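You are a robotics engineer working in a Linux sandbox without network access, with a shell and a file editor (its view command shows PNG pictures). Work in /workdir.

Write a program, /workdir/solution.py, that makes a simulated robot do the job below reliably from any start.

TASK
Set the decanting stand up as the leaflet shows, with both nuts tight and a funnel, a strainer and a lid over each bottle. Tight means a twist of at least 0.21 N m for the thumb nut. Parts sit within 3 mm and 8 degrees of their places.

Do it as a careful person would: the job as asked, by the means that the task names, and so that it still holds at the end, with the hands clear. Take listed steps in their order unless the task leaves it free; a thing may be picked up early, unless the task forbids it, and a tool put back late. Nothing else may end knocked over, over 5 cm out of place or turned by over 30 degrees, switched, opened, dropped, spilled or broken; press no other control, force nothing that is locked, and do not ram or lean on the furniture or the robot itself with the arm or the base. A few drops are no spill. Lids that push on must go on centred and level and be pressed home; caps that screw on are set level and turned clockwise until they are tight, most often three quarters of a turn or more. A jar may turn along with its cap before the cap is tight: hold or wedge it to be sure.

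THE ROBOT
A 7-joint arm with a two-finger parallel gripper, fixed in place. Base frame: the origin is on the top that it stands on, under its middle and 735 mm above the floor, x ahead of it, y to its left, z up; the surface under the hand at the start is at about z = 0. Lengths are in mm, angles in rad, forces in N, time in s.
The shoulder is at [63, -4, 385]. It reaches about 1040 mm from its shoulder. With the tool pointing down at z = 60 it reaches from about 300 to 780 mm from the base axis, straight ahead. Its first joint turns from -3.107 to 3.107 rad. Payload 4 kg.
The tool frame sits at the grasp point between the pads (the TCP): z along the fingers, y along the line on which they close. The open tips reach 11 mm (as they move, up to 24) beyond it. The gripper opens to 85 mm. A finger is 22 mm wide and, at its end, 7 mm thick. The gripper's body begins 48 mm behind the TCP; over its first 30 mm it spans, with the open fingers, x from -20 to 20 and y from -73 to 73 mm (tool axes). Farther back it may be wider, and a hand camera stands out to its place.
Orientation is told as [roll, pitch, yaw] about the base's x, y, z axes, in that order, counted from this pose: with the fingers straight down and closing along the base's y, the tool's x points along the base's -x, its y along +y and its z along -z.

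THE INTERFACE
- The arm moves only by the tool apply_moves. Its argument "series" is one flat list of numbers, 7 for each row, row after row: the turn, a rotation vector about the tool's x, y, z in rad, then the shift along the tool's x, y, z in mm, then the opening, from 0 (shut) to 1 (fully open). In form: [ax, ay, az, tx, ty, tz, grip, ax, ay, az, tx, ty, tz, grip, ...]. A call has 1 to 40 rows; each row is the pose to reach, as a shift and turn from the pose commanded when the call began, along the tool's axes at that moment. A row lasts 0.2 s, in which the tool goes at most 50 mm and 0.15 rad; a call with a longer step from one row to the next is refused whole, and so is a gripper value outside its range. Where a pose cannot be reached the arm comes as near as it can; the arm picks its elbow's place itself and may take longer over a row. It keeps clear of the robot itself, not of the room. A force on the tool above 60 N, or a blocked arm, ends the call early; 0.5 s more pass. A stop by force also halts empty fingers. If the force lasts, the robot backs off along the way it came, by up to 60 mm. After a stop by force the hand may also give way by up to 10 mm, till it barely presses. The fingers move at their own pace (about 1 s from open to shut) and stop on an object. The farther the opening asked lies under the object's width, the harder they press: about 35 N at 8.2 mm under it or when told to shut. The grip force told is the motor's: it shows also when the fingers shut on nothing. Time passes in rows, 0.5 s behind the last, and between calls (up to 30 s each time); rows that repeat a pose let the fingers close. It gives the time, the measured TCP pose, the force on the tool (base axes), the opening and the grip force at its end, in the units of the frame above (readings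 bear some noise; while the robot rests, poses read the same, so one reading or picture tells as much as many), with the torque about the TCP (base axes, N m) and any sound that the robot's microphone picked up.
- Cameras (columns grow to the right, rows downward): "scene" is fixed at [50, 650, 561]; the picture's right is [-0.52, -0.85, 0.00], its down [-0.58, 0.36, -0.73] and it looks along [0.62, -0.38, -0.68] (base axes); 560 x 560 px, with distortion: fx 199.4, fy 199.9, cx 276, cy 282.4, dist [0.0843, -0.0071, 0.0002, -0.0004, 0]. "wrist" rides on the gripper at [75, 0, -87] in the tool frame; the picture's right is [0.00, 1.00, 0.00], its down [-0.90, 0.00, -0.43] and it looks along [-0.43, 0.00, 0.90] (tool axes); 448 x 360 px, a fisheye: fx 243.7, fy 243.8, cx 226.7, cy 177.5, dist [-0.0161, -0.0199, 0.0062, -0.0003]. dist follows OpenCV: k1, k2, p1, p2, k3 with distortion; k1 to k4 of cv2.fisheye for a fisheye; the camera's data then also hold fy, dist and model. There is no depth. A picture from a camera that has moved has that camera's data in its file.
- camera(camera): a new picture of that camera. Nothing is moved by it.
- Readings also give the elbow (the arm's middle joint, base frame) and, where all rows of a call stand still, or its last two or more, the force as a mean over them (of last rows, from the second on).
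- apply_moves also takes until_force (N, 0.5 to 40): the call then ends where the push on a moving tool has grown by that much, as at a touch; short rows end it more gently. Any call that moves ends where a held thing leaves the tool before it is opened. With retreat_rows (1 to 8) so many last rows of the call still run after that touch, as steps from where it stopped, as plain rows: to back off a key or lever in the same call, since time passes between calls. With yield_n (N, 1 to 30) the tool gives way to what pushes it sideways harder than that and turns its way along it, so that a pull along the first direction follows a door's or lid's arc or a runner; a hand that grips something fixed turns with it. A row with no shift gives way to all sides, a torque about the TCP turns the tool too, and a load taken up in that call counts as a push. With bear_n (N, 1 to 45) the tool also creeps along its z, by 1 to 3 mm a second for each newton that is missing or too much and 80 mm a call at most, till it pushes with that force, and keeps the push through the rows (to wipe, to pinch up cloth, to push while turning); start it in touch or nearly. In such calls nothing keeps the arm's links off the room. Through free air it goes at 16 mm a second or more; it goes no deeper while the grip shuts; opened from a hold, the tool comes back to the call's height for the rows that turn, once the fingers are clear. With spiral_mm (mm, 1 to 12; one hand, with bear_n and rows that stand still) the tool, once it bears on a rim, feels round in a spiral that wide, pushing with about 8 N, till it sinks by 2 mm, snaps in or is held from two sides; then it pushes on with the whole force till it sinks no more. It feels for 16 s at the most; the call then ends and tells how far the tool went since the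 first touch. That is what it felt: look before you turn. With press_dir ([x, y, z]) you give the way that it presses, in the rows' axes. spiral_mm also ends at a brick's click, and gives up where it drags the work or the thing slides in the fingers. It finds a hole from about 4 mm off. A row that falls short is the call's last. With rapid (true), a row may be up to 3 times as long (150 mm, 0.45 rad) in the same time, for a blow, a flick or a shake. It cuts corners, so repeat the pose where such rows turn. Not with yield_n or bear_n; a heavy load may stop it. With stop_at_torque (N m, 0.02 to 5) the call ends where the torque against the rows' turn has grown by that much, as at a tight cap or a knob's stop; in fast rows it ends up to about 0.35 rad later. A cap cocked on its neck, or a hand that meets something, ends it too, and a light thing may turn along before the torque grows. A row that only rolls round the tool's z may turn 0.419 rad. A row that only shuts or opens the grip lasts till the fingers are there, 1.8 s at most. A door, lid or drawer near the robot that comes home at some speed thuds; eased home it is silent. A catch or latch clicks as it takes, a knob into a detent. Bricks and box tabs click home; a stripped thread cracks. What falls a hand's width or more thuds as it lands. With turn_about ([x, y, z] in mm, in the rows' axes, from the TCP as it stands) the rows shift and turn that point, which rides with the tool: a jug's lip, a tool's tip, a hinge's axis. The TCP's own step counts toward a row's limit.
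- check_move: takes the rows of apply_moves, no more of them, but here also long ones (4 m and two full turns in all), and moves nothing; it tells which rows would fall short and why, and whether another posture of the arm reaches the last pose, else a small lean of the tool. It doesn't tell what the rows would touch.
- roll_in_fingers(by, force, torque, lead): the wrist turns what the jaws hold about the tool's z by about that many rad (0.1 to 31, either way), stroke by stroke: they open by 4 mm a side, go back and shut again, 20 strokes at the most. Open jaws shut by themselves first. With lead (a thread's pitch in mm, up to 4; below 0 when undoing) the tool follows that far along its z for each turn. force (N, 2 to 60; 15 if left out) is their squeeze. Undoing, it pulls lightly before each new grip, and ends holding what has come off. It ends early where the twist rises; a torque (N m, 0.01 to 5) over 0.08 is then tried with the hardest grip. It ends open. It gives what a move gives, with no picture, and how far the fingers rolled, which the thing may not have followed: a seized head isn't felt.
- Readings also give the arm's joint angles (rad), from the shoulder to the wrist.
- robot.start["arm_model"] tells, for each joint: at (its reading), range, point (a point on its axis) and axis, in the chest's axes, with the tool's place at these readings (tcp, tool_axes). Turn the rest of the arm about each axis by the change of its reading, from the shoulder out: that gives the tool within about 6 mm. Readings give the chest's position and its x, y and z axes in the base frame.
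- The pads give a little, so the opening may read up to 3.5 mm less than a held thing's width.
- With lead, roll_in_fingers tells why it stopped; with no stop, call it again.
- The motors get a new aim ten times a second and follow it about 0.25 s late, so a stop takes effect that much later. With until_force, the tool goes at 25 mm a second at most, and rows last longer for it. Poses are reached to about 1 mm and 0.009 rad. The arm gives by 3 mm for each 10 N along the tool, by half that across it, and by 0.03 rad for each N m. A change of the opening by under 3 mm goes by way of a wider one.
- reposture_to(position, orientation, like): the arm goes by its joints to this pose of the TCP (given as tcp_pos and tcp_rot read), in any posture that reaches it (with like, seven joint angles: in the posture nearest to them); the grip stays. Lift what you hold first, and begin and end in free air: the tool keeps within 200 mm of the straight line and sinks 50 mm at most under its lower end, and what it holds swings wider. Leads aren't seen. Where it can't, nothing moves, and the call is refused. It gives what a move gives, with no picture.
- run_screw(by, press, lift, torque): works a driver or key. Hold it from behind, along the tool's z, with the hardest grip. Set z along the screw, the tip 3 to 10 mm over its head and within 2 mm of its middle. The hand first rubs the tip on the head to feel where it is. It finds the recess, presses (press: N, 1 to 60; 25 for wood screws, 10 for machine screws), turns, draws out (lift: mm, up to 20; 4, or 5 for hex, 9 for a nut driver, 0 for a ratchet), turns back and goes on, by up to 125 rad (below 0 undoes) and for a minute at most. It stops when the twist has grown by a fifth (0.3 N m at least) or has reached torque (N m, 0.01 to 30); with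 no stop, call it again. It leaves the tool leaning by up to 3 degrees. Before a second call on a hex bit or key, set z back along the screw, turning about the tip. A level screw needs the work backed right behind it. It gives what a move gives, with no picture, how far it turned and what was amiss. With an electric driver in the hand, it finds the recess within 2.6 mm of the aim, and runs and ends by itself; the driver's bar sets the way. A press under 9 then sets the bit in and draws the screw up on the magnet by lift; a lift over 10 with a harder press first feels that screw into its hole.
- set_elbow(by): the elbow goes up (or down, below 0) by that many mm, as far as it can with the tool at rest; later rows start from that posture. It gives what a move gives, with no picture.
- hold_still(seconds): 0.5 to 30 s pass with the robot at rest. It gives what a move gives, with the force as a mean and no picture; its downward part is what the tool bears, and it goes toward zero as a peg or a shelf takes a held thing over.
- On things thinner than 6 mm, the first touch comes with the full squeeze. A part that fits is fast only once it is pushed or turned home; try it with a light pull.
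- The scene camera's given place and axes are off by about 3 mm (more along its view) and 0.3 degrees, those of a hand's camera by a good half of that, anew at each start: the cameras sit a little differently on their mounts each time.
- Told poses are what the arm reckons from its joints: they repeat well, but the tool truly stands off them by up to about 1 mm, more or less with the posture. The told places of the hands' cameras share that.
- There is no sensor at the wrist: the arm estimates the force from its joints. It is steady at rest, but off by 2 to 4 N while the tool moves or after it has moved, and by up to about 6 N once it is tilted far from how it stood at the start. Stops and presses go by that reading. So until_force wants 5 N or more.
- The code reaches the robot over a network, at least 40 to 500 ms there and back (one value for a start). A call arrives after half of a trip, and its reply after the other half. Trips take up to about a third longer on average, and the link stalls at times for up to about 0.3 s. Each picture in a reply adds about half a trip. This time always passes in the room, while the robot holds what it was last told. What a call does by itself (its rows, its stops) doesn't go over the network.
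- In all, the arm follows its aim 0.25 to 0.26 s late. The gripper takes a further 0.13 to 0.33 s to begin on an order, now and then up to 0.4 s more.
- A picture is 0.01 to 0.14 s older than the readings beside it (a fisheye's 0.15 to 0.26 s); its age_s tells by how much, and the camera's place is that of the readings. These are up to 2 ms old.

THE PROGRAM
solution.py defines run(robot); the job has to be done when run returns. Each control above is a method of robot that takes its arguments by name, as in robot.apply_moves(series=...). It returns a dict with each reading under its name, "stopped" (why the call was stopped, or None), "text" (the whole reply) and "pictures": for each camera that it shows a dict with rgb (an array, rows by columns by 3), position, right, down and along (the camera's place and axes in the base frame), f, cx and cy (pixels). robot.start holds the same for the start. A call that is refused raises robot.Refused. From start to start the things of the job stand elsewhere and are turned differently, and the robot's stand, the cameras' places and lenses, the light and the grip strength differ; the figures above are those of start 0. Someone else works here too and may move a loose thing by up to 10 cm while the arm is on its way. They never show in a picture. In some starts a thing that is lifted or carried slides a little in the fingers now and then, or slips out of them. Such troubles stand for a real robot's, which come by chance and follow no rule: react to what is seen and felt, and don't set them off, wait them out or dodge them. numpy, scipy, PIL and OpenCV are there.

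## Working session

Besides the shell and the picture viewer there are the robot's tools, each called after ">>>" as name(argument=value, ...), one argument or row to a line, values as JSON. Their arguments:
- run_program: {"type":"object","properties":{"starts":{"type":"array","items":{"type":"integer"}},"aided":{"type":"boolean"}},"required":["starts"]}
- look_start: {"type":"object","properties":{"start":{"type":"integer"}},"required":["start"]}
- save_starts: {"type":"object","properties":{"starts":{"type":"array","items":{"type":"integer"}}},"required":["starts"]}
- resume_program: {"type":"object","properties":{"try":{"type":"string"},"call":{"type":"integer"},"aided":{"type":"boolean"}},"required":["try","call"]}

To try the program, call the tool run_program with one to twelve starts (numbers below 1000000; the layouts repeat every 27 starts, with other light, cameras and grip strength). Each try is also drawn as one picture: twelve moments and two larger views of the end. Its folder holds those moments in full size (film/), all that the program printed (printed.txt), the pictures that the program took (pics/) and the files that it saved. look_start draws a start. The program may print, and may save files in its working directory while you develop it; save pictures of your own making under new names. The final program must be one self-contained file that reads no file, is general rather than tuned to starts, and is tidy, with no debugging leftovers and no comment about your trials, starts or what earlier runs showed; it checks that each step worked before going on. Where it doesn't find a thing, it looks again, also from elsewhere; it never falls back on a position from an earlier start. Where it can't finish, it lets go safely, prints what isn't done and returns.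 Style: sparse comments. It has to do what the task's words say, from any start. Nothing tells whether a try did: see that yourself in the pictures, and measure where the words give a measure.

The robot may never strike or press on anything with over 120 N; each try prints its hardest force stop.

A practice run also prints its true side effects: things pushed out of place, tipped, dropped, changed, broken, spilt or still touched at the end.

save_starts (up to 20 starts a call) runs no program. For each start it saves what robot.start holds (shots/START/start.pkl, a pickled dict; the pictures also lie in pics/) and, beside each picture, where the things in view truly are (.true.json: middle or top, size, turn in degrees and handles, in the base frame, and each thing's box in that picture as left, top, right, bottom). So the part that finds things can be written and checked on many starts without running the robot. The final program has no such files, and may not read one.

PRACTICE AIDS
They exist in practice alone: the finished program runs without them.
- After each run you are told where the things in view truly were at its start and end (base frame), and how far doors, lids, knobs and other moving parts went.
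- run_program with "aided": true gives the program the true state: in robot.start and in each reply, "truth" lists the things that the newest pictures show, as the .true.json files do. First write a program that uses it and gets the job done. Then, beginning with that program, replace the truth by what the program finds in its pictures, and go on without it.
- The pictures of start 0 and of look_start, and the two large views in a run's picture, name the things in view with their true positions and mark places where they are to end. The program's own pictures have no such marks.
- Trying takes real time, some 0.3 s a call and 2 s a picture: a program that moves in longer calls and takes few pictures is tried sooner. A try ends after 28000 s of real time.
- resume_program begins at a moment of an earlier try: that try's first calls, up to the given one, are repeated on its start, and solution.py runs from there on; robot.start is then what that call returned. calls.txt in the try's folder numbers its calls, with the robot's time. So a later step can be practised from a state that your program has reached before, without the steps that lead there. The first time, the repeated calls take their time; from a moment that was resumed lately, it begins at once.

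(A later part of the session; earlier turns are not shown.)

```bash
cd /workdir; cat src/a_geom.py src/b_shapes.py src/c_view.py
```

```text
"""Sets up the decanting stand: finds the parts with the hand camera and fits them in the leaflet's order."""
import collections
import copy
import functools
import itertools

import cv2
import numpy as np
from scipy.spatial.transform import Rotation

cv2.setNumThreads(1)
X, Y, Z = np.eye(3)
TAU = 2 * np.pi


# ---------------------------------------------------------------- poses

def turn(vector):
    return Rotation.from_rotvec(vector).as_matrix()


def turn_of(matrix):
    return Rotation.from_matrix(matrix).as_rotvec()


def pose(place=(0, 0, 0), axes=np.eye(3)):
    T = np.zeros(np.broadcast_shapes(np.shape(place)[:-1], np.shape(axes)[:-2]) + (4, 4))
    T[..., :3, :3], T[..., :3, 3], T[..., 3, 3] = axes, place, 1
    return T


def inverse(T):
    return np.linalg.inv(T)


def moved(T, points):
    points = np.asarray(points)
    shift = T[..., None, :3, 3] if points.ndim > 1 else T[..., :3, 3]
    return points @ np.swapaxes(T[..., :3, :3], -1, -2) + shift


def norm(v):
    return np.sqrt(np.sum(np.square(v), -1))


def unit(v):
    return v / (norm(v)[..., None] + 1e-12)


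def wrap(angle):
    return (angle + np.pi) % TAU - np.pi


def heading(angle):
    return np.stack([np.cos(angle), np.sin(angle), 0 * angle], -1)


def tipped(axis):
    """The least turn that takes z to the axis."""
    hinge = np.cross(Z, axis) + 1e-9 * X
    return turn(unit(hinge) * np.arctan2(norm(hinge), axis[..., 2])[..., None])


def blend(start, end, shares):
    """The poses at these shares of the straight way from one pose to another."""
    shift, swing = end[:3, 3] - start[:3, 3], turn_of(end[:3, :3] @ start[:3, :3].T)
    return pose(start[:3, 3] + np.outer(shares, shift), turn(np.outer(shares, swing)) @ start[:3, :3])


def apart(one, other):
    """How far two poses are apart, with turns counted at 100 mm."""
    step = inverse(one) @ other
    return np.hypot(norm(step[:3, 3]), 100 * norm(turn_of(step[:3, :3])))


def yaw_of(T):
    return np.arctan2(T[..., 1, 0], T[..., 0, 0])


def grid(*axes):
    return np.stack(np.meshgrid(*axes, indexing='ij'), -1).reshape(-1, len(axes))


def span(low, high, step):
    return np.linspace(low, high, int(np.ceil(abs(high - low) / step)) + 1)


# ---------------------------------------------------------------- shapes

def loop(half_x, half_y, corner, step):
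    """Points round a rounded rectangle and its outward normals."""
    signs = np.array([[1, 1, 0], [-1, 1, 0], [-1, -1, 0], [1, -1, 0]])
    hubs = signs * [half_x - corner, half_y - corner, 0]
    points, normals = [], []
    for k in range(4):
        n = max(round(corner * TAU / 4 / step), 3 if corner > 3 else 0)
        normals.append(heading((k + (np.arange(n) + .5) / max(n, 1)) * TAU / 4))
        points.append(hubs[k] + corner * normals[-1])
        side = hubs[(k + 1) % 4] - hubs[k]
        n = round(norm(side) / step)
        normals.append(heading(np.full(n, (k + 1) * TAU / 4)))
        points.append(hubs[k] + corner * normals[-1] + np.outer((np.arange(n) + .5) / max(n, 1), side))
    return np.vstack(points), np.vstack(normals)


class Solid:
    """Has edges: rows of point, tangent and the normals of the two faces that meet there."""

    def outline(self, eye):
        point, tangent, first, second = np.swapaxes(self.edges, 0, 1)
        facing = [np.sum((eye - point) * normal, 1) > 0 for normal in (first, second)]
        seen = facing[0] | facing[1]
        return point[seen], tangent[seen], np.where(facing[0] & facing[1], .6, 1)[seen]


class Lathe(Solid):
    """A turned solid, given by its half section (r, z), counter-clockwise."""

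    def __init__(self, section, at=(0, 0), step=2.5):
        self.at, self.step = np.array([*at, 0.]), step
        self.start = np.array(section, float)
        self.run = np.roll(self.start, -1, 0) - self.start
        self.normal = unit(self.run[:, ::-1] * [1, -1])
        edges, skin = [], []
        for (r, z), run, before, after in zip(self.start, self.run, np.roll(self.normal, 1, 0), self.normal):
            if r > 0 and before @ after < .9:
                point, out = loop(r, r, r, step)
                faces = [nr * out + nz * Z for nr, nz in (before, after)]
                edges.append(np.stack([self.at + point + z * Z, np.cross(Z, out), *faces], 1))
            for rr, zz in (r, z) + np.outer(span(0, 1, 2.5 / norm(run))[:-1], run):
                skin.append(self.at + heading(span(0, TAU, 2.5 / (rr + .1))) * rr + zz * Z)
        self.edges, self.skin = np.vstack(edges), np.vstack(skin)

    def outline(self, eye):
        parts = [super().outline(eye)]
        eye = eye - self.at
        for start, run, (nr, nz) in zip(self.start, self.run, self.normal):
            n = round(norm(run) / self.step)
            cos = (nr * start[0] - nz * (eye[2] - start[1])) / (nr * norm(eye[:2]) + 1e-9)
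            if nr > .1 and n and abs(cos) < 1:
                r, z = (start + np.outer((np.arange(n) + .5) / n, run)).T
                for out in heading(np.arctan2(eye[1], eye[0]) + np.arccos(cos) * np.array([-1, 1])):
                    tangent = np.tile(nr * Z - nz * out, (n, 1))
                    parts.append((self.at + np.outer(r, out) + np.outer(z, Z), tangent, np.ones(n)))
        return [np.concatenate(column) for column in zip(*parts)]

    def hides(self, points, eye):
        p, d = (points - self.at).T[:, :, None], unit(eye - points).T[:, :, None]
        nr, nz = self.normal.T
        offset = np.sum(self.normal * self.start, 1) - nz * p[2]
        a = nr ** 2 * (d[0] ** 2 + d[1] ** 2) - (nz * d[2]) ** 2 + 1e-12
        b = nr ** 2 * (p[0] * d[0] + p[1] * d[1]) + offset * nz * d[2]
        c = nr ** 2 * (p[0] ** 2 + p[1] ** 2) - offset ** 2
        t = (-b + np.sqrt(np.maximum(b * b - a * c, 0)) * np.array([-1, 1])[:, None, None]) / a
        r = np.hypot(p[0] + t * d[0], p[1] + t * d[1]) - self.start[:, 0]
        z = p[2] + t * d[2] - self.start[:, 1]
        share = (r * self.run[:, 0] + z * self.run[:, 1]) / norm(self.run) ** 2
        return ((t > .7) & (abs(r * nr + z * nz) < .01) & (share >= 0) & (share <= 1)).any((0, 2))


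class Plate(Solid):
    """A slab with rounded corners. Its holes are (x, half x, half y, corner radius, depth)."""

    def __init__(self, half_x, half_y, corner, foot, top, holes=(), at=(0, 0), step=2.5):
        self.at, self.holes = np.array([*at, 0.]), holes
        self.low, self.high = self.at + [-half_x, -half_y, foot], self.at + [half_x, half_y, top]
        point, out = loop(half_x, half_y, corner, step)
        rims = [(point + top * Z, out, Z), (point + foot * Z, out, -Z)]
        for x, *size, depth in holes:
            point, out = loop(*size, step)
            rims.append((point + [x, 0, top], -out, Z))
            rims.append((point + [x, 0, top - depth], -out, Z if depth < top - foot else -Z))
        self.edges = np.vstack([np.stack([self.at + point, np.cross(Z, out), out, cap + 0 * out], 1)
                                for point, out, cap in rims])
        self.skin = box_skin(self.low, self.high, 2.5)
        self.skin = self.skin[~self.in_hole(self.skin)]

    def in_hole(self, points):
        inside = np.zeros(points.shape[:-1], bool)
        for x, half_x, half_y, corner, depth in self.holes:
            off = np.maximum(abs(points[..., :2] - self.at[:2] - [x, 0]) - [half_x - corner, half_y - corner], 0)
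            inside |= (norm(off) < corner + .1) & (points[..., 2] > self.high[2] - depth - .1)
        return inside

    def hides(self, points, eye):
        d = unit(eye - points) + 1e-9
        ends = (np.array([self.low + .2, self.high - .2])[:, None] - points) / d
        enter, leave = np.maximum(ends.min(0).max(1), 0), ends.max(0).min(1)
        t = enter + np.linspace(0, 1, 4)[:, None] * (leave - enter)
        inside = points + t[..., None] * d
        corner = (abs(inside - (self.low + self.high) / 2) > (self.high - self.low) / 2 - 3)[..., :2].all(-1)
        return (leave > enter + .5) & ~(self.in_hole(inside) | corner).all(0)


def box_skin(low, high, step):
    axes = [span(a, b, step) for a, b in zip(low, high)]
    return np.vstack([grid(*axes[:k], [low[k], high[k]], *axes[k + 1:]) for k in range(3)])


class Shape:
    """Solids, and lines that nothing of them hides."""

    def __init__(self, name, colour, *solids, centre=None, lines=()):
        self.name, self.colour, self.solids = name, colour, solids
        self.lines = [(line, unit(np.gradient(line, axis=0)), np.ones(len(line))) for line in lines]
        self.round = len(solids) == 1 and isinstance(solids[0], Lathe)
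        self.sure = .42 if self.round or name == 'base' else .55  # share of its outline that proves it is there
        self.skin = np.vstack([solid.skin for solid in solids] or lines)
        self.low, self.high = self.skin.min(0), self.skin.max(0)
        self.centre = (self.low + self.high) / 2 if centre is None else np.array(centre)
        self.radius = norm(self.skin - self.centre).max()
        self.known = {}

    def hides(self, points, eye):
        return np.any([solid.hides(points, eye) for solid in self.solids], 0)

    def outline(self, eye):
        """The edges seen from the eye: points, tangents and weights."""
        parts = list(self.lines)
        if self.solids:
            columns = [np.concatenate(c) for c in zip(*(solid.outline(eye) for solid in self.solids))]
            seen = ~self.hides(columns[0], eye)
            parts.append([column[seen] for column in columns])
        return [np.concatenate(c) for c in zip(*parts)]

    def sketch(self, eye):
        """A thinned outline for searching, shared among like views."""
        ray = eye - self.centre
        rise, bearing = np.arctan2(ray[2], norm(ray[:2])), np.arctan2(ray[1], ray[0])
        key = round(rise / .06), 0 if self.round else round(bearing / .15), round(np.log(norm(ray)) / .3)
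            way = heading(key[1] * .15) * np.cos(key[0] * .06) + Z * np.sin(key[0] * .06)
            columns = self.outline(self.centre + way * np.exp(key[2] * .3))
            pick = np.linspace(0, len(columns[0]) - 1, 60 if self.round else 110).astype(int)
            self.known[key] = [column[pick] for column in columns]
        points, tangents, weights = self.known[key]
        cos, sin = (np.cos(bearing), np.sin(bearing)) if self.round else (1, 0)
        spin = np.array([[cos, sin, 0], [-sin, cos, 0], [0, 0, 1]])
        return points @ spin, tangents @ spin, weights


def tube(outer, inner, foot, top, **where):
    return Lathe([(inner, foot), (outer, foot), (outer, top), (inner, top)], **where)


def bores(x, radius, depth):
    return [(side * x, radius, radius, radius, depth) for side in (-1, 1)]


POST_X, BOTTLE_X, POST_TOP, BOARD_TOP, RIB_TOP = 82, 31, 139, 8, 17
BASE = Shape('base', 'grey', Plate(100, 45, 5, 0, 14, [(0, 61, 27, 1, 4)]),
             *(tube(4, 0, 14, POST_TOP, at=(x, 0)) for x in (-POST_X, POST_X)))
NEST = Shape('nest', 'teal', Plate(60, 26, 4, 0, 16, bores(BOTTLE_X, 15, 12)))
BAR = Shape('bar', 'red', Plate(100, 21, 5, 0, 8, bores(BOTTLE_X, 14, 8) + bores(POST_X, 4.75, 8)))
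SLEEVE = Shape('sleeve', 'black', tube(8.9, 5.2, 0, 102))
NUT = Shape('nut', 'brass', Lathe([(4.2, 0), (9, 0), (9, 4.5), (14.9, 4.5), (14.9, 14), (4.2, 14)]))
BOTTLE = Shape('bottle', 'grey', Lathe([(0, 0), (14, 0), (14, 59), (9.1, 66.7), (9.1, 80), (7.5, 80), (7.5, 2), (0, 2)]),
               lines=[loop(13, 13, 13, 3.5)[0] + 1.5 * Z])
FUNNEL = Shape('funnel', 'grey', Lathe([(3.5, 0), (5, 0), (5, 28), (13, 40), (21.5, 40), (21.5, 62), (19.3, 62),
                                        (19.3, 42), (12, 42), (3.5, 28)]))
STRAINER = Shape('strainer', 'grey', Lathe([(0, 0), (18.5, 0), (18.5, 29), (16.9, 29), (16.9, 1.5), (0, 1.5)]))
LID = Shape('lid', 'blue', Lathe([(0, 0), (16, 0), (16, 7), (20, 7), (20, 10), (7, 10), (7, 22), (0, 22)]))
SLAB = Plate(120, 115, 0, 0, BOARD_TOP, step=6)
PEG_BOARD = Shape('board', 'wood', SLAB, *(tube(3.5, 0, 8, 24, at=(x, 82)) for x in (15, 75)),
                  *(Plate(4, 18, 0, 8, RIB_TOP, at=(x, 5)) for x in (-57, 57)))
TUBE_BOARD = Shape('board', 'wood', SLAB, *(tube(17.5, 14, 8, 49, at=(x, -3)) for x in (-80, 0)),
                   *(tube(19, 15.5, 8, 15, at=(x, 80)) for x in (-60, 30)))
LEAFLET = Shape('leaflet', 'red', Plate(210, 152, 0, -3, -1, at=(0, 152), step=6),
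                Plate(69, 31, 4, -1, 0, bores(21, 13.5, .1), at=(125, 47), step=6), centre=(125, 47, 0))
MAST = (-57, 170)
PEDESTAL = Shape('robot', 'black', Plate(105, 216, 0, 68, 101, at=(15, 0), step=8), tube(48, 0, 101, 400, at=(60, 0)),
                 tube(45, 0, 101, 108, at=MAST), tube(28, 0, 101, 600, at=MAST))
PAD_OUTLINE = (-10.6, 42.7, -13.7), (-10.6, 42.7, 10.3), (9.1, 42.7, 10.3), (9.1, 50.3, 10.3), (9.1, 50.3, 3.3)
OPEN_PADS = Shape('pads', 'black', lines=[np.linspace(a, b, round(norm(np.subtract(a, b)) / 1.5))[1:-1] * [1, side, 1]
                                          for a, b in zip(PAD_OUTLINE, PAD_OUTLINE[1:]) for side in (-1, 1)])
LEAFLET_SLOPE = np.radians(60)
STEPS = (NEST, BOTTLE, BOTTLE, SLEEVE, SLEEVE, BAR, NUT, NUT, FUNNEL, FUNNEL, STRAINER, STRAINER, LID, LID)


class Thing:
    """A shape at a pose. The pose of a held thing is in the tool's frame; a fitted one has a home on the base."""

    def __init__(self, shape, T, held=False, home=None):
        self.shape, self.T, self.held, self.home = shape, T, held, home

    @property
    def centre(self):
        return moved(self.T, self.shape.centre)

    @property
    def axis(self):
        return self.T[:3, 2]

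    @property
    def tilt(self):
        return np.arccos(np.clip(self.T[2, 2], -1, 1))

    def seen_at(self, view):
        return view.tool @ self.T if self.held else self.T


def hand_boxes(opening):
    """The hand as boxes (low and high corner) in the tool's frame."""
    h, tip = opening / 2, tip_reach(opening)
    side = [((-11, h, tip - 7), (11, h + 7, tip)), ((-11, h, tip - 38), (11, h + 13.5, tip - 7)),
            ((-14, h, tip - 58), (14, h + 32, tip - 38)), ((-19, 0, -100), (19, 65 + opening / 7, -48))]
    other = [((a[0], -b[1], a[2]), (b[0], -a[1], b[2])) for a, b in side]
    rest = [((-58, -19, -120), (-28, 19, -80)), ((38, -16, -140), (104, 16, -80)), ((36, -48, -200), (90, 48, -138))]
    return np.array(side + other + rest, float)


def tip_reach(opening):
    return 24 - .92 * (57.15 - np.sqrt(57.15 ** 2 - (opening / 2 - 4.9) ** 2))


# ---------------------------------------------------------------- pictures

BINS = 8


def sample(image, uv):
    uv = np.asarray(uv, np.float32)
    flat = uv.reshape(-1, uv.shape[-2], 2)
    values = cv2.remap(image, flat, None, cv2.INTER_LINEAR, borderMode=cv2.BORDER_REPLICATE)
    return values.reshape(uv.shape[:-1] + image.shape[2:])


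def blur(image, sigma):
    return cv2.GaussianBlur(image, (0, 0), sigma)


def camera_pose(picture):
    u, _, vt = np.linalg.svd(np.array([picture[k] for k in ('right', 'down', 'along')]).T)
    return pose(picture['position'], u @ vt)


class Mount:
    """The hand camera's pose on the tool, shared by all views."""

    def __init__(self, T):
        self.T = T


class View:
    def __init__(self, picture, tool, mount, opening):
        self.tool, self.mount, self.rgb = tool, mount, picture['rgb']
        self.focus = np.array([picture['f'], picture['fy']], np.float32)
        self.middle = np.array([picture['cx'], picture['cy']], np.float32)
        self.dist = [float(k) for k in picture['dist']]
        self.size = np.array(self.rgb.shape[1::-1])
        self.smooth = blur(self.rgb.astype(np.float32), .7)
        self.free = self.clear_of_hand(opening)
        self.grain = 2.5 * float(np.median(self.slopes()[0][self.free]))
        self.colours = self.sort_colours()

    @property
    def camera(self):
        return self.tool @ self.mount.T

    @property
    def eye(self):
        return self.camera[:3, 3]

    def pixels(self, local):
        r = np.hypot(local[..., 0], local[..., 1]) + 1e-6
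        angle = np.minimum(np.arctan2(r, local[..., 2]), 1.5)
        a, k = angle * angle, self.dist
        scale = angle * (1 + a * (k[0] + a * (k[1] + a * (k[2] + a * k[3])))) / r
        return local[..., :2] * scale[..., None] * self.focus + self.middle

    def project(self, points):
        return self.pixels(moved(inverse(self.camera), points))

    def index(self, uv):
        u, v = (np.clip(uv[..., k] + .5, 0, self.size[k] - 1).astype(np.int32) for k in (0, 1))
        return v, u

    def sees(self, uv):
        return self.free[self.index(uv)]

    def clear_of_hand(self, opening):
        dark = (self.smooth.max(2) < 14).astype(np.uint8)
        rows, columns = np.indices(dark.shape)
        mask = dark & (np.hypot(columns - self.middle[0], rows - self.middle[1]) > .5 * self.size[0])
        mask[[0, -1]], mask[:, [0, -1]] = 1, 1
        mask = cv2.dilate(mask, np.ones((5, 5)))
        for low, high in hand_boxes(opening)[:8]:
            corners = self.pixels(moved(inverse(self.mount.T), box_skin(low - .5, high + .5, 15)))
            cv2.fillConvexPoly(mask, cv2.convexHull(corners.round().astype(np.int32)), 1)
        return cv2.dilate(mask, np.ones((5, 5))) == 0

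    def slopes(self):
        """Strength and direction of the colour gradient."""
        gx, gy = (cv2.Sobel(self.smooth, -1, *order, scale=1 / 8) for order in ((1, 0), (0, 1)))
        xx, xy, yy = (gx * gx).sum(2), (gx * gy).sum(2), (gy * gy).sum(2)
        return np.sqrt((xx + yy + np.hypot(xx - yy, 2 * xy)) / 2), np.arctan2(2 * xy, xx - yy) / 2

    def edge_maps(self):
        """The sharp edges, and for each direction how near such an edge each pixel is (both in percent)."""
        strength, angle = self.slopes()
        uv = np.dstack(np.indices(angle.shape)[::-1]).astype(np.float32)
        beside = {k: sample(strength, uv + k * np.dstack([np.cos(angle), np.sin(angle)])) for k in (-3, -1, 1, 3)}
        crest = self.free & (strength >= beside[1]) & (strength >= beside[-1])
        sharp = np.maximum(strength - .35 * (beside[3] + beside[-3]), 0) ** 4
        edge = 100 * crest.astype(np.float32) * sharp / (sharp + (.75 * self.grain) ** 4)
        maps = [np.minimum(4 * blur(edge * np.exp(3 * np.cos(2 * angle - k * TAU / BINS) - 3), 1.5), 100) for k in range(BINS)]
        return edge.astype(np.uint8), (maps - blur(np.mean(maps, 0), 4)).astype(np.int8)

    def sort_colours(self):
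        light = np.log(self.smooth + 6)
        tint = light[..., [0, 2, 1]] - light[..., 1:2] * [1, 1, 0]
        table = self.free & (norm(tint[..., :2] - [-.03, .07]) < .17) & (self.smooth[..., 1] > 70)
        red, blue, bright = np.moveaxis(tint - (np.median(tint[table], 0) if table.any() else [0, 0, 5]), 2, 0)
        hue, vivid = np.degrees(np.arctan2(blue, red)), np.hypot(red, blue)
        tests = {'red': (abs(hue + 15) < 20) & (vivid > .25), 'teal': (abs(hue) > 160) & (vivid > .17),
                 'blue': (abs(hue - 135) < 22) & (vivid > .27), 'brass': (abs(hue + 80) < 14) & (vivid > .45),
                 'wood': (abs(hue + 40) < 40) & (vivid > .17), 'black': (bright < -.5) & (vivid < .3),
                 'grey': vivid < .17}
        return {name: (test & self.free).astype(np.uint8) for name, test in tests.items()}

    def edges_across(self, uv, normal, reach):
        """Offsets and strengths of the edges on each point's normal."""
        steps = np.arange(-reach - 1, reach + 1.1, .5)
        line = uv[:, None] + steps[:, None] * normal[:, None]
        along = normal[:, None, ::-1] * [1, -1]
        profile = sum(sample(self.smooth, line + k * along) for k in (-1, 0, 1)) / 3
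        slope = norm(profile[:, 2:] - profile[:, :-2])
        left, mid, right = slope[:, :-2], slope[:, 1:-1], slope[:, 2:]
        peak = (mid > left) & (mid >= right) & self.sees(line[:, 2:-2])
        offset = steps[2:-2] + .25 * np.where(peak, (right - left) / np.maximum(2 * mid - left - right, 1e-6), 0)
        strength = mid ** 4 / (mid ** 4 + (.8 * self.grain) ** 4)
        return offset, peak * strength * np.sqrt(mid / (mid.max(1, keepdims=True) + 1e-6))


def visible_edges(thing, view, others):
    """Points, pixels, image normals and weights of the thing's edges that the view shows."""
    T = thing.seen_at(view)
    points, tangents, weights = thing.shape.outline(moved(inverse(T), view.eye))
    points, tangents = moved(T, points), tangents @ T[:3, :3].T
    uv = view.project(points)
    along = view.project(points + .5 * tangents) - uv
    seen = view.sees(uv)
    rays = unit(points - view.eye)
    for other in others:
        if other is not thing:
            T = other.seen_at(view)
            near = seen & (norm(np.cross(moved(T, other.shape.centre) - view.eye, rays)) < other.shape.radius)
            if near.any():
                back = inverse(T)
                seen[near] = ~other.shape.hides(moved(back, points[near]), moved(back, view.eye))
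    weights = weights * np.minimum(norm(along) * 2.5, 1)
    return points[seen], uv[seen], unit(along[seen, ::-1] * [1, -1]), weights[seen]


def in_view(thing, view):
    centre = moved(thing.seen_at(view), thing.shape.centre)
    margin = thing.shape.radius / norm(centre - view.eye) * view.focus
    return (abs(view.project(centre) - view.middle) < view.size / 2 + margin).all()


def fit(groups, views, others=(), reaches=(6, 3, 2), mount_spread=None):
    """Moves groups of things till their edges lie on those in the views.

    A group is (things, spread): how far it may shift (x, y, z) and turn (x, y, z) from where it is."""
    spreads = [spread for _, spread in groups] + ([mount_spread] if mount_spread else [])
    prior = 1 / np.concatenate(spreads) ** 2
    total = np.zeros(len(prior))
    for reach in reaches:
        blocks = []
        for view, (k, (things, _)) in itertools.product(views, enumerate(groups)):
            for thing in things:
                points, uv, normal, weights = visible_edges(thing, view, others) if in_view(thing, view) else [()] * 4
                if len(points) < 4:
                    continue
                pull = np.stack([np.sum((view.project(points + .1 * e) - uv) * normal, 1) for e in (X, Y, Z)], 1) * 10
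                axes = view.tool[:3, :3] if thing.held else np.eye(3)
                hub = moved(things[0].seen_at(view), things[0].shape.centre)
                rows = np.zeros((len(points), len(prior)))
                rows[:, 6 * k:6 * k + 6] = np.hstack([pull @ axes, np.cross(points - hub, pull) @ axes])
                if mount_spread:
                    axes, hub = view.tool[:3, :3], view.tool[:3, 3]
                    rows[:, -6:] = -np.hstack([pull @ axes, np.cross(points - hub, pull) @ axes])
                blocks.append((rows, weights, *view.edges_across(uv, normal, reach)))
        if not blocks:
            return
        rows, weights, offsets, strengths = (np.concatenate(column) for column in zip(*blocks))
        step = np.zeros(len(prior))
        for sigma in np.geomspace(reach / 2, max(reach / 5, .6), 6):
            shares = strengths * np.exp(-.5 * ((offsets - (rows @ step)[:, None]) / sigma) ** 2)
            shares *= (weights / (shares.sum(1) + .15))[:, None] / (2 + sigma ** 2)
            step = np.linalg.solve(rows.T @ (rows * shares.sum(1)[:, None]) + np.diag(prior),
                                   rows.T @ np.sum(shares * offsets, 1) - prior * total)
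        total += step
        for (things, _), change in zip(groups, step.reshape(-1, 6)):
            hub = things[0].centre
            for thing in things:
                thing.T = pose(hub + change[:3], turn(change[3:])) @ pose(-hub) @ thing.T
        if mount_spread:
            views[0].mount.T = pose(step[-6:-3], turn(step[-3:])) @ views[0].mount.T
```

```bash
cd /workdir; cat src/d_search.py src/e_scene.py
```

```text
# ---------------------------------------------------------------- finding things

class Clues:
    """The edges and colours of a view that the known things do not explain."""

    def __init__(self, view, known):
        self.view = view
        covered, traced = np.zeros((2, *view.free.shape), np.uint8)
        for thing in (thing for thing in known if in_view(thing, view)):
            T = thing.seen_at(view)
            for solid in thing.shape.solids:
                if solid is SLAB:
                    points, tangents, _ = solid.outline(moved(inverse(T), view.eye))
                    points = np.vstack([points + k * tangents for k in range(-3, 3)])
                    traced[view.index(view.project(moved(T, points)))] = 1
                else:
                    covered[view.index(view.project(moved(T, solid.skin)))] = 1
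        covered = cv2.morphologyEx(covered, cv2.MORPH_CLOSE, np.ones((9, 9)))
        self.open = view.free & (cv2.dilate(covered | traced, np.ones((5, 5))) == 0)
        edge, maps = view.edge_maps
        self.busy = np.minimum(blur(edge * self.open.astype(np.float32), 6) * .09, 1)
        self.maps = np.where(self.open, maps, np.int8(12))
        self.tints = {}

    def tint(self, colour):
        if colour not in self.tints:
            self.tints[colour] = (255 * blur((self.view.colours[colour] & self.open).astype(np.float32), 2)).astype(np.uint8)
        return self.tints[colour]


def likely_spots(shape, clues, places, allowed, effort=1):
    """The places (rows by columns of points, 5 mm apart) where the views hint most at the shape."""
    hints, plain = [], shape.colour in ('grey', 'black')
    for height in {LEAFLET: (41,), SLEEVE: (10, 60), FUNNEL: (20, 55), BOTTLE: (16, 55)}.get(shape, (16,)):
        total, weight = 0, 2e-6
        for clue in clues:
            at = clue.view.index(clue.view.project(places + height * Z))
            share = clue.open[at] / norm(places - clue.view.eye) ** 2
            hint = clue.tint(shape.colour)[at] / 255
            total += share * (clue.busy[at] * hint if plain else hint)
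            weight += share
        hints.append(total / weight * allowed)
    hint = blur(np.max(hints, 0), 1 if shape.round else 5 if shape is LEAFLET else shape.radius / 15) * allowed
    spots, least = [], (.07 if shape.round or plain else .02) / effort
    while len(spots) < effort * (12 if shape is BASE else 30 if plain else 6) and hint.max() > least:
        spots.append(places.reshape(-1, 3)[hint.argmax()])
        hint[norm(places - spots[-1]) < (21 if shape.round else 50 if shape is BASE else 70)] = 0
    return spots


def stances(shape, facing):
    """The ways the shape may rest; the boards face about the way the leaflet does."""
    if shape is LEAFLET:
        return turn(np.outer(np.arange(-2, 1, .025), Z)) @ turn(X * LEAFLET_SLOPE)
    if not shape.round:
        half = .7 if shape.colour == 'wood' else np.pi / 2
        return turn(np.outer(facing + np.arange(-half, half, .07), Z))
    tilts = {BOTTLE: (72, 90), FUNNEL: (60, 76, 180), SLEEVE: (90,), STRAINER: (20, 90, 180),
             NUT: (20, 42, 90, 180), LID: (18, 35, 140, 180)}[shape]
    axes = [Z]
    for tilt in np.radians(tilts):
        ways = heading(span(0, TAU, 8 / (shape.radius * np.sin(tilt) + .01))[1:])
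        axes.extend(ways * np.sin(tilt) + Z * np.cos(tilt))
    return tipped(np.array(axes))


def best_clues(clues, point, radius, count):
    ring = point + heading(np.arange(8) * TAU / 8) * radius
    merit = [clue.view.sees(clue.view.project(ring)).mean() ** 2 * (1 + 3 * clue.open[clue.view.index(
        clue.view.project(ring))].mean()) / (norm(point - clue.view.eye) + 100) for clue in clues]
    return [clues[k] for k in np.argsort(merit)[::-1][:count] if merit[k] > .25 * max(merit)]


def side_weights(uv, normal, weights):
    """Weights that sum a score over an outline, and two that tell how one-sided it is."""
    out = normal * np.sign(np.sum(normal * (uv - uv.mean(-2, keepdims=True)), -1, keepdims=True))
    out = out - (weights[..., None, :] @ out) / (weights.sum(-1)[..., None, None] + 1e-9)
    return np.stack([weights, weights * out[..., 0], weights * out[..., 1]], -2)


def match(shape, clues, spot, floor, axes, reach, step):
    """For each stance, the best pose near the spot and its score."""
    rise = floor - (axes[:, 2] @ (shape.skin[::5] - shape.centre).T).min(1) + (RIB_TOP - BOARD_TOP) * (shape is BAR and 4 < floor < 9)
    poses = pose(np.c_[np.tile(spot, (len(axes), 1)), rise] - axes @ shape.centre, axes)
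    shifts = grid(*[span(-reach, reach, step)] * 2).astype(np.float32)
    scores = np.zeros((len(axes), len(shifts)))
    for clue in clues:
        view = clue.view
        sketches = [shape.sketch(eye) for eye in moved(inverse(poses), view.eye)]
        points, tangents, weights = (np.array(column) for column in zip(*sketches))
        points = moved(poses, points)
        uv = view.project(points)
        along = view.project(points + tangents @ np.swapaxes(axes, 1, 2)) - uv
        bins = np.round(np.arctan2(-along[..., 0], along[..., 1]) / np.pi * BINS).astype(int) % BINS
        rates = np.stack([view.project(points + e) - uv for e in (X, Y)], -2).astype(np.float32)
        v, u = view.index(uv.astype(np.float32)[:, :, None] + shifts @ rates)
        tally = side_weights(uv, unit(along[..., ::-1] * [1, -1]), weights).astype(np.float32) @ clue.maps[bins[..., None], v, u]
        scores += (tally[:, 0] - .6 * np.hypot(tally[:, 1], tally[:, 2])) / weights.sum(1)[:, None]
    poses[:, :2, 3] += shifts[scores.argmax(1)]
    return poses, scores.max(1) / len(clues) / 100


def support(thing, views, others):
    """The share of the thing's outline that the views bear out, and the number of points tried."""
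    found = tried = 0
    for view in (view for view in views if in_view(thing, view)):
        _, uv, normal, weights = visible_edges(thing, view, others)
        if len(uv):
            offsets, strengths = view.edges_across(uv, normal, 2)
            tally = side_weights(uv, normal, weights) @ (strengths * np.exp(-.5 * offsets ** 2)).max(1)
            found += tally[0] - .6 * norm(tally[1:])
            tried += weights.sum()
    return found / (tried + 10), tried


def colour_share(thing, views):
    shares = []
    for view in views:
        uv = view.project(moved(thing.seen_at(view), thing.shape.skin[::5]))
        shares.extend(view.colours[thing.shape.colour][view.index(uv)][view.sees(uv)])
    return np.sum(shares) / (len(shares) + 1)


def play(shift, rise, lean, twist=.1):
    """A spread for fit."""
    return shift, shift, rise, lean, lean, twist


def floor_under(points, known, margin=0):
    """The height of the table or board under each point."""
    on = [(abs(moved(inverse(board.T), points)[..., :2]) < SLAB.high[:2] + margin).all(-1)
          for board in known if board.shape.colour == 'wood']
    return BOARD_TOP * np.any(on, 0) + 0 * points[..., 2]


def set_down(thing, known):
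    """Takes the error out of a thing's height by resting it on what bears it. Returns whether it stands level."""
    if thing.shape is LEAFLET:
        return False
    floor = 0 if thing.shape.colour == 'wood' else floor_under(thing.centre, known)
    floor = RIB_TOP if thing.shape is BAR and floor else floor
    if thing.tilt < .03 and abs(thing.T[2, 3] - floor) < 5:
        thing.T = pose([*thing.centre[:2], floor], tipped(thing.axis).T @ thing.T[:3, :3])
        return True
    points = moved(thing.T, thing.shape.skin[::3])
    least, most = ((points[:, 2] - floor_under(points, known, margin)).min() for margin in (2, -2))
    thing.T = pose(-Z * (most if most < 0 else least if 0 < least < 5 else 0)) @ thing.T
    return False


def polish(thing, views, known):
    """Fits a guess to the views and tells how well they bear it out: (rank, share, thing)."""
    shape = thing.shape
    for shift, rise, lean, reaches in ((4, 1.2, .15, (5, 3)), (2, .4, .04, (3, 2))):
        level = set_down(thing, known)
        lean = .02 if shape is LEAFLET else .003 if level else lean
        fit([([thing], play(shift, rise, lean, shift / 30))], views, known, reaches)
    share, tried = support(thing, views, known)
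    share *= 1 if shape is LEAFLET else min(1, colour_share(thing, views) / .3)
    return (share - .25 + .05 * level) * tried ** .7, share, thing


def search(shape, axes, clues, spots, known):
    """The best fit of the shape at each promising spot, as (rank, share, thing)."""
    rough = []
    reach, step = (15, 3) if shape.round else (35, 5)
    for spot in spots:
        chosen = best_clues(clues, spot + 25 * Z, min(shape.radius, 100), 4)
        if chosen:
            floor = max(spot[2], floor_under(spot + 12 * heading(span(0, TAU, .8)), known).mean())
            poses, scores = match(shape, chosen, spot[:2], floor, axes, reach, step)
            order = [k for k in np.argsort(-scores)[:3] if scores[k] > .85 * scores.max()]
            if shape.round and 0 not in order and scores[0] > .6 * scores.max():
                order.append(0)
            rough.append((scores.max(), poses[order], [clue.view for clue in chosen]))
    return [max((polish(Thing(shape, T), views, known) for T in poses), key=lambda f: f[0])
            for score, poses, views in sorted(rough, key=lambda r: -r[0])[:5] if score > .09]

# ---------------------------------------------------------------- what is where

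def overlap(one, other):
    """Whether two things would fill much of the same room."""
    one, other = sorted((one, other), key=lambda thing: thing.shape.radius)
    points = moved(inverse(other.T) @ one.T, one.shape.skin[::9])
    inside = [((points > solid.skin.min(0)) & (points < solid.skin.max(0))).all(1) for solid in other.shape.solids]
    return np.any(inside, 0).mean() > .2


class Scene:
    def __init__(self):
        self.things = [Thing(PEDESTAL, pose())]
        self.bench = None
        self.lost, self.confirmed, self.ruled_out = [], [], []

    def all(self, *shapes):
        return [thing for thing in self.things if thing.shape in shapes]

    def loose(self, *shapes):
        return [thing for thing in self.all(*shapes) if thing.home is None and not thing.held]

    def stand(self):
        return self.all(BASE) + [thing for thing in self.things if thing.home is not None]

    def missing(self):
        wanted = [TUBE_BOARD, PEG_BOARD, BASE, *STEPS]
        for thing in self.things:
            if thing.shape in wanted:
                wanted.remove(thing.shape)
        return wanted

    def lose(self, thing, place=None):
        self.things.remove(thing)
        self.lost.append((thing.shape, (thing.centre if place is None else place) * [1, 1, 0]))

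    def on_bench(self, places):
        x, y, _ = np.moveaxis(moved(inverse(self.bench), places), -1, 0)
        behind_leaflet = (abs(x) < 210) & (y > 0)
        under_robot = (places[..., 0] < 115) & (abs(places[..., 1]) < 210)
        return (x > -560) & (x < 610) & (y > -540) & (y < 195) & ~behind_leaflet & ~under_robot

    def find_leaflet(self, views):
        """Sets the bench frame: on the table under the leaflet's lower edge, y toward the wall."""
        clues = [Clues(view, self.things) for view in views]
        places = grid(np.arange(-400, 1000., 5), np.arange(-600, 900., 5), [0]).reshape(280, 300, 3)
        spots = likely_spots(LEAFLET, clues, places, norm(places) > 300)
        found = search(LEAFLET, stances(LEAFLET, 0), clues, spots, [])
        _, share, sheet = max(found, key=lambda f: f[1], default=(0, 0, None))
        if share > .4:
            self.things.append(sheet)
            self.bench = pose(sheet.T[:3, 3] * [1, 1, 0], turn(Z * yaw_of(sheet.T)))
        return self.bench is not None

    def candidates(self, views, shapes, around=None, reach=0, upright=False, perched=False, effort=1):
        """Fits of the shapes on the table and the boards or, if perched, on top of other things."""
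        low, high = ((-700, -800), (1100, 900)) if around is None else (around[:2] - reach, around[:2] + reach)
        axes = [np.arange(a, b, 5.) for a, b in zip(low, high)]
        places = grid(*axes, [0]).reshape(*map(len, axes), 3)
        allowed = self.on_bench(places)
        if perched and shapes:
            heights = Heights(self)
            places[..., 2] = heights.levels[1][heights.index(places)]
            allowed &= places[..., 2] > BOARD_TOP + 3
        if not (shapes and allowed.any()):
            return []
        box = np.ix_(*(np.arange(used.min(), used.max() + 1) for used in np.nonzero(allowed)))
        clues, found = [Clues(view, self.things) for view in views], []
        for shape in shapes:
            if perched:
                alike = [thing for thing in self.things if thing.shape.round and thing.shape.colour == shape.colour]
                clues = [Clues(view, alike + self.all(LEAFLET)) for view in views]
            spots = likely_spots(shape, clues, places[box], allowed[box], effort)
            axes = stances(shape, yaw_of(self.bench))[:1 if upright else None]
            found += search(shape, axes, clues, spots, self.things)
        return found

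    def adopt(self, found, least):
        for _, share, thing in sorted(found, key=lambda f: -f[1]):
            rivals = [other for other in self.things if other.shape is not LEAFLET and not other.held
                      and (other.shape.colour == 'wood') == (thing.shape.colour == 'wood')]
            rivals += [other for other in self.ruled_out if other.shape is thing.shape]
            if share > least and thing.shape in self.missing() and self.on_bench(thing.centre):
                if not any(overlap(thing, other) for other in rivals):
                    self.things.append(thing)

    def find(self, views, shapes=None, least=.45, **where):
        """Looks for those of the shapes that are missing, on the whole bench or around a point."""
        shapes = [shape for shape in dict.fromkeys(self.missing()) if shapes is None or shape in shapes]
        self.adopt(self.candidates(views, shapes, **where), least)

    def calibrate(self, views):
        """Measures the camera's place by the open pads, and its aim by the things that stand level at known heights."""
        unmasked = [copy.copy(view) for view in views[-6:]]
        for view in unmasked:
            view.free = np.ones_like(view.free)
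        pads = Thing(OPEN_PADS, pose(), held=True)
        fit([([pads], play(1e-3, 1e-3, 1e-6, 1e-6))], unmasked, (), (10, 6, 3, 2), play(2, 2, 3e-4, 3e-4))
        level = [thing for thing in self.all(TUBE_BOARD, BASE, *STEPS) if set_down(thing, self.things)]
        fit([([thing], play(3, .1, .001, .03)) for thing in level], views, self.things, (5, 3, 2), play(.02, .02, .004, .004))

    def survey(self, views):
        self.find(views, (TUBE_BOARD, PEG_BOARD), least=.35)
        self.find(views, (BAR, NEST, LID, NUT), least=.35)
        self.calibrate(views)
        self.find(views, (SLEEVE, FUNNEL, BOTTLE, STRAINER), least=.55, upright=True)
        self.find(views, (BASE,))
        self.find(views, least=.5)
        self.find(views, least=.42, effort=6)
        self.calibrate(views)

    def trial(self, thing, views, spread, reaches):
        """Fits a copy of a thing. Returns the share of its outline that is borne out, the points tried and the copy."""
        twin, others = copy.copy(thing), [other for other in self.things if other is not thing]
        fit([([twin], spread)], views, others, reaches)
        share, tried = support(twin, views, others)
        return share * min(1, colour_share(twin, views) / .2), tried, twin

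    def review(self, views, place):
        """Forgets the loose things near a place that are not where they were, and looks for what is missing."""
        for thing in self.loose(*STEPS):
            if norm((thing.centre - place)[:2]) < 170:
                share, tried, _ = self.trial(thing, views, play(2, 1, .03, .03), (4, 2))
                if share < .25 and tried > 50:
                    self.lose(thing)
        self.find(views, around=place, reach=200)

    def measure(self, part, views):
        """Finds a loose part anew in close views. Returns whether it is still there."""
        self.things.remove(part)
        clues = [Clues(view, self.things) for view in views]
        axes = stances(part.shape, yaw_of(part.T))
        found = search(part.shape, axes, clues, [part.centre * [1, 1, 0]], self.things)
        found.append(polish(Thing(part.shape, part.T), views, self.things))
        if not part.shape.round:
            found.append(polish(Thing(part.shape, found[0][2].T @ pose(axes=turn(.03 * Y))), views, self.things))
        _, share, best = max(found, key=lambda f: f[0])
        self.things.append(part)
        if share < part.shape.sure:
            self.lose(part)
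            return False
        part.T = best.T
        self.confirmed.append(part)
        return True

    def track_stand(self, views, spread=2):
        """Fits the base with all that is on it. Returns how well the views bear that out."""
        stand = self.stand()
        fit([(stand, play(spread, .02, 1e-4, spread / 100))], views, self.things, (2 + 2 * spread, 3, 2))
        shares, tried = np.array([support(thing, views, self.things) for thing in stand]).T
        return shares @ tried / (tried.sum() + 1)

    def find_stand(self, views):
        """Looks for the stand near where it was. Returns whether it was found."""
        stand = self.stand()
        base, others = stand[0], [thing for thing in self.things if thing not in stand]

        def move_to(T):
            change = pose([*T[:2, 3], 0], turn(Z * yaw_of(T))) @ inverse(base.T)
            for thing in stand:
                thing.T = change @ thing.T

        clues, spots = [Clues(view, others) for view in views], base.T[:3, 3] + grid((-70, 0, 70), (-70, 0, 70), [0])
        trials = [(0, base.T)]
        for T in [base.T] + [found[2].T for found in search(BASE, stances(BASE, yaw_of(base.T)), clues, spots, others)]:
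            move_to(T)
            trials.append((self.track_stand(views, 3), base.T))
        share, T = max(trials, key=lambda trial: trial[0])
        move_to(T if share > .52 else trials[0][1])
        return share > .52

    def at_home(self, part, views):
        """Whether the views show a fitted part at its home, and not much better a little way off. Updates its pose."""
        home = self.stand()[0].T @ part.home
        share, _, near = self.trial(part, views, play(1.5, .3, .005, .01), (3, 2))
        better, _, free = self.trial(part, views, play(3, 3, .05, .03), (6, 3, 2))
        share, found = (better, free) if better > share + .06 else (share, near)
        lifted = (moved(inverse(home) @ found.T, part.shape.skin) - part.shape.skin)[:, 2]
        beside = norm(moved(inverse(home), found.centre)[:2])
        good = share > part.shape.sure and beside < 4 and abs(lifted).max() < (3.5 if part.shape.round else 2.3)
        part.T = pose([*found.centre[:2], part.home[2, 3]], turn(Z * yaw_of(found.T))) if good else found.T
        return good
```

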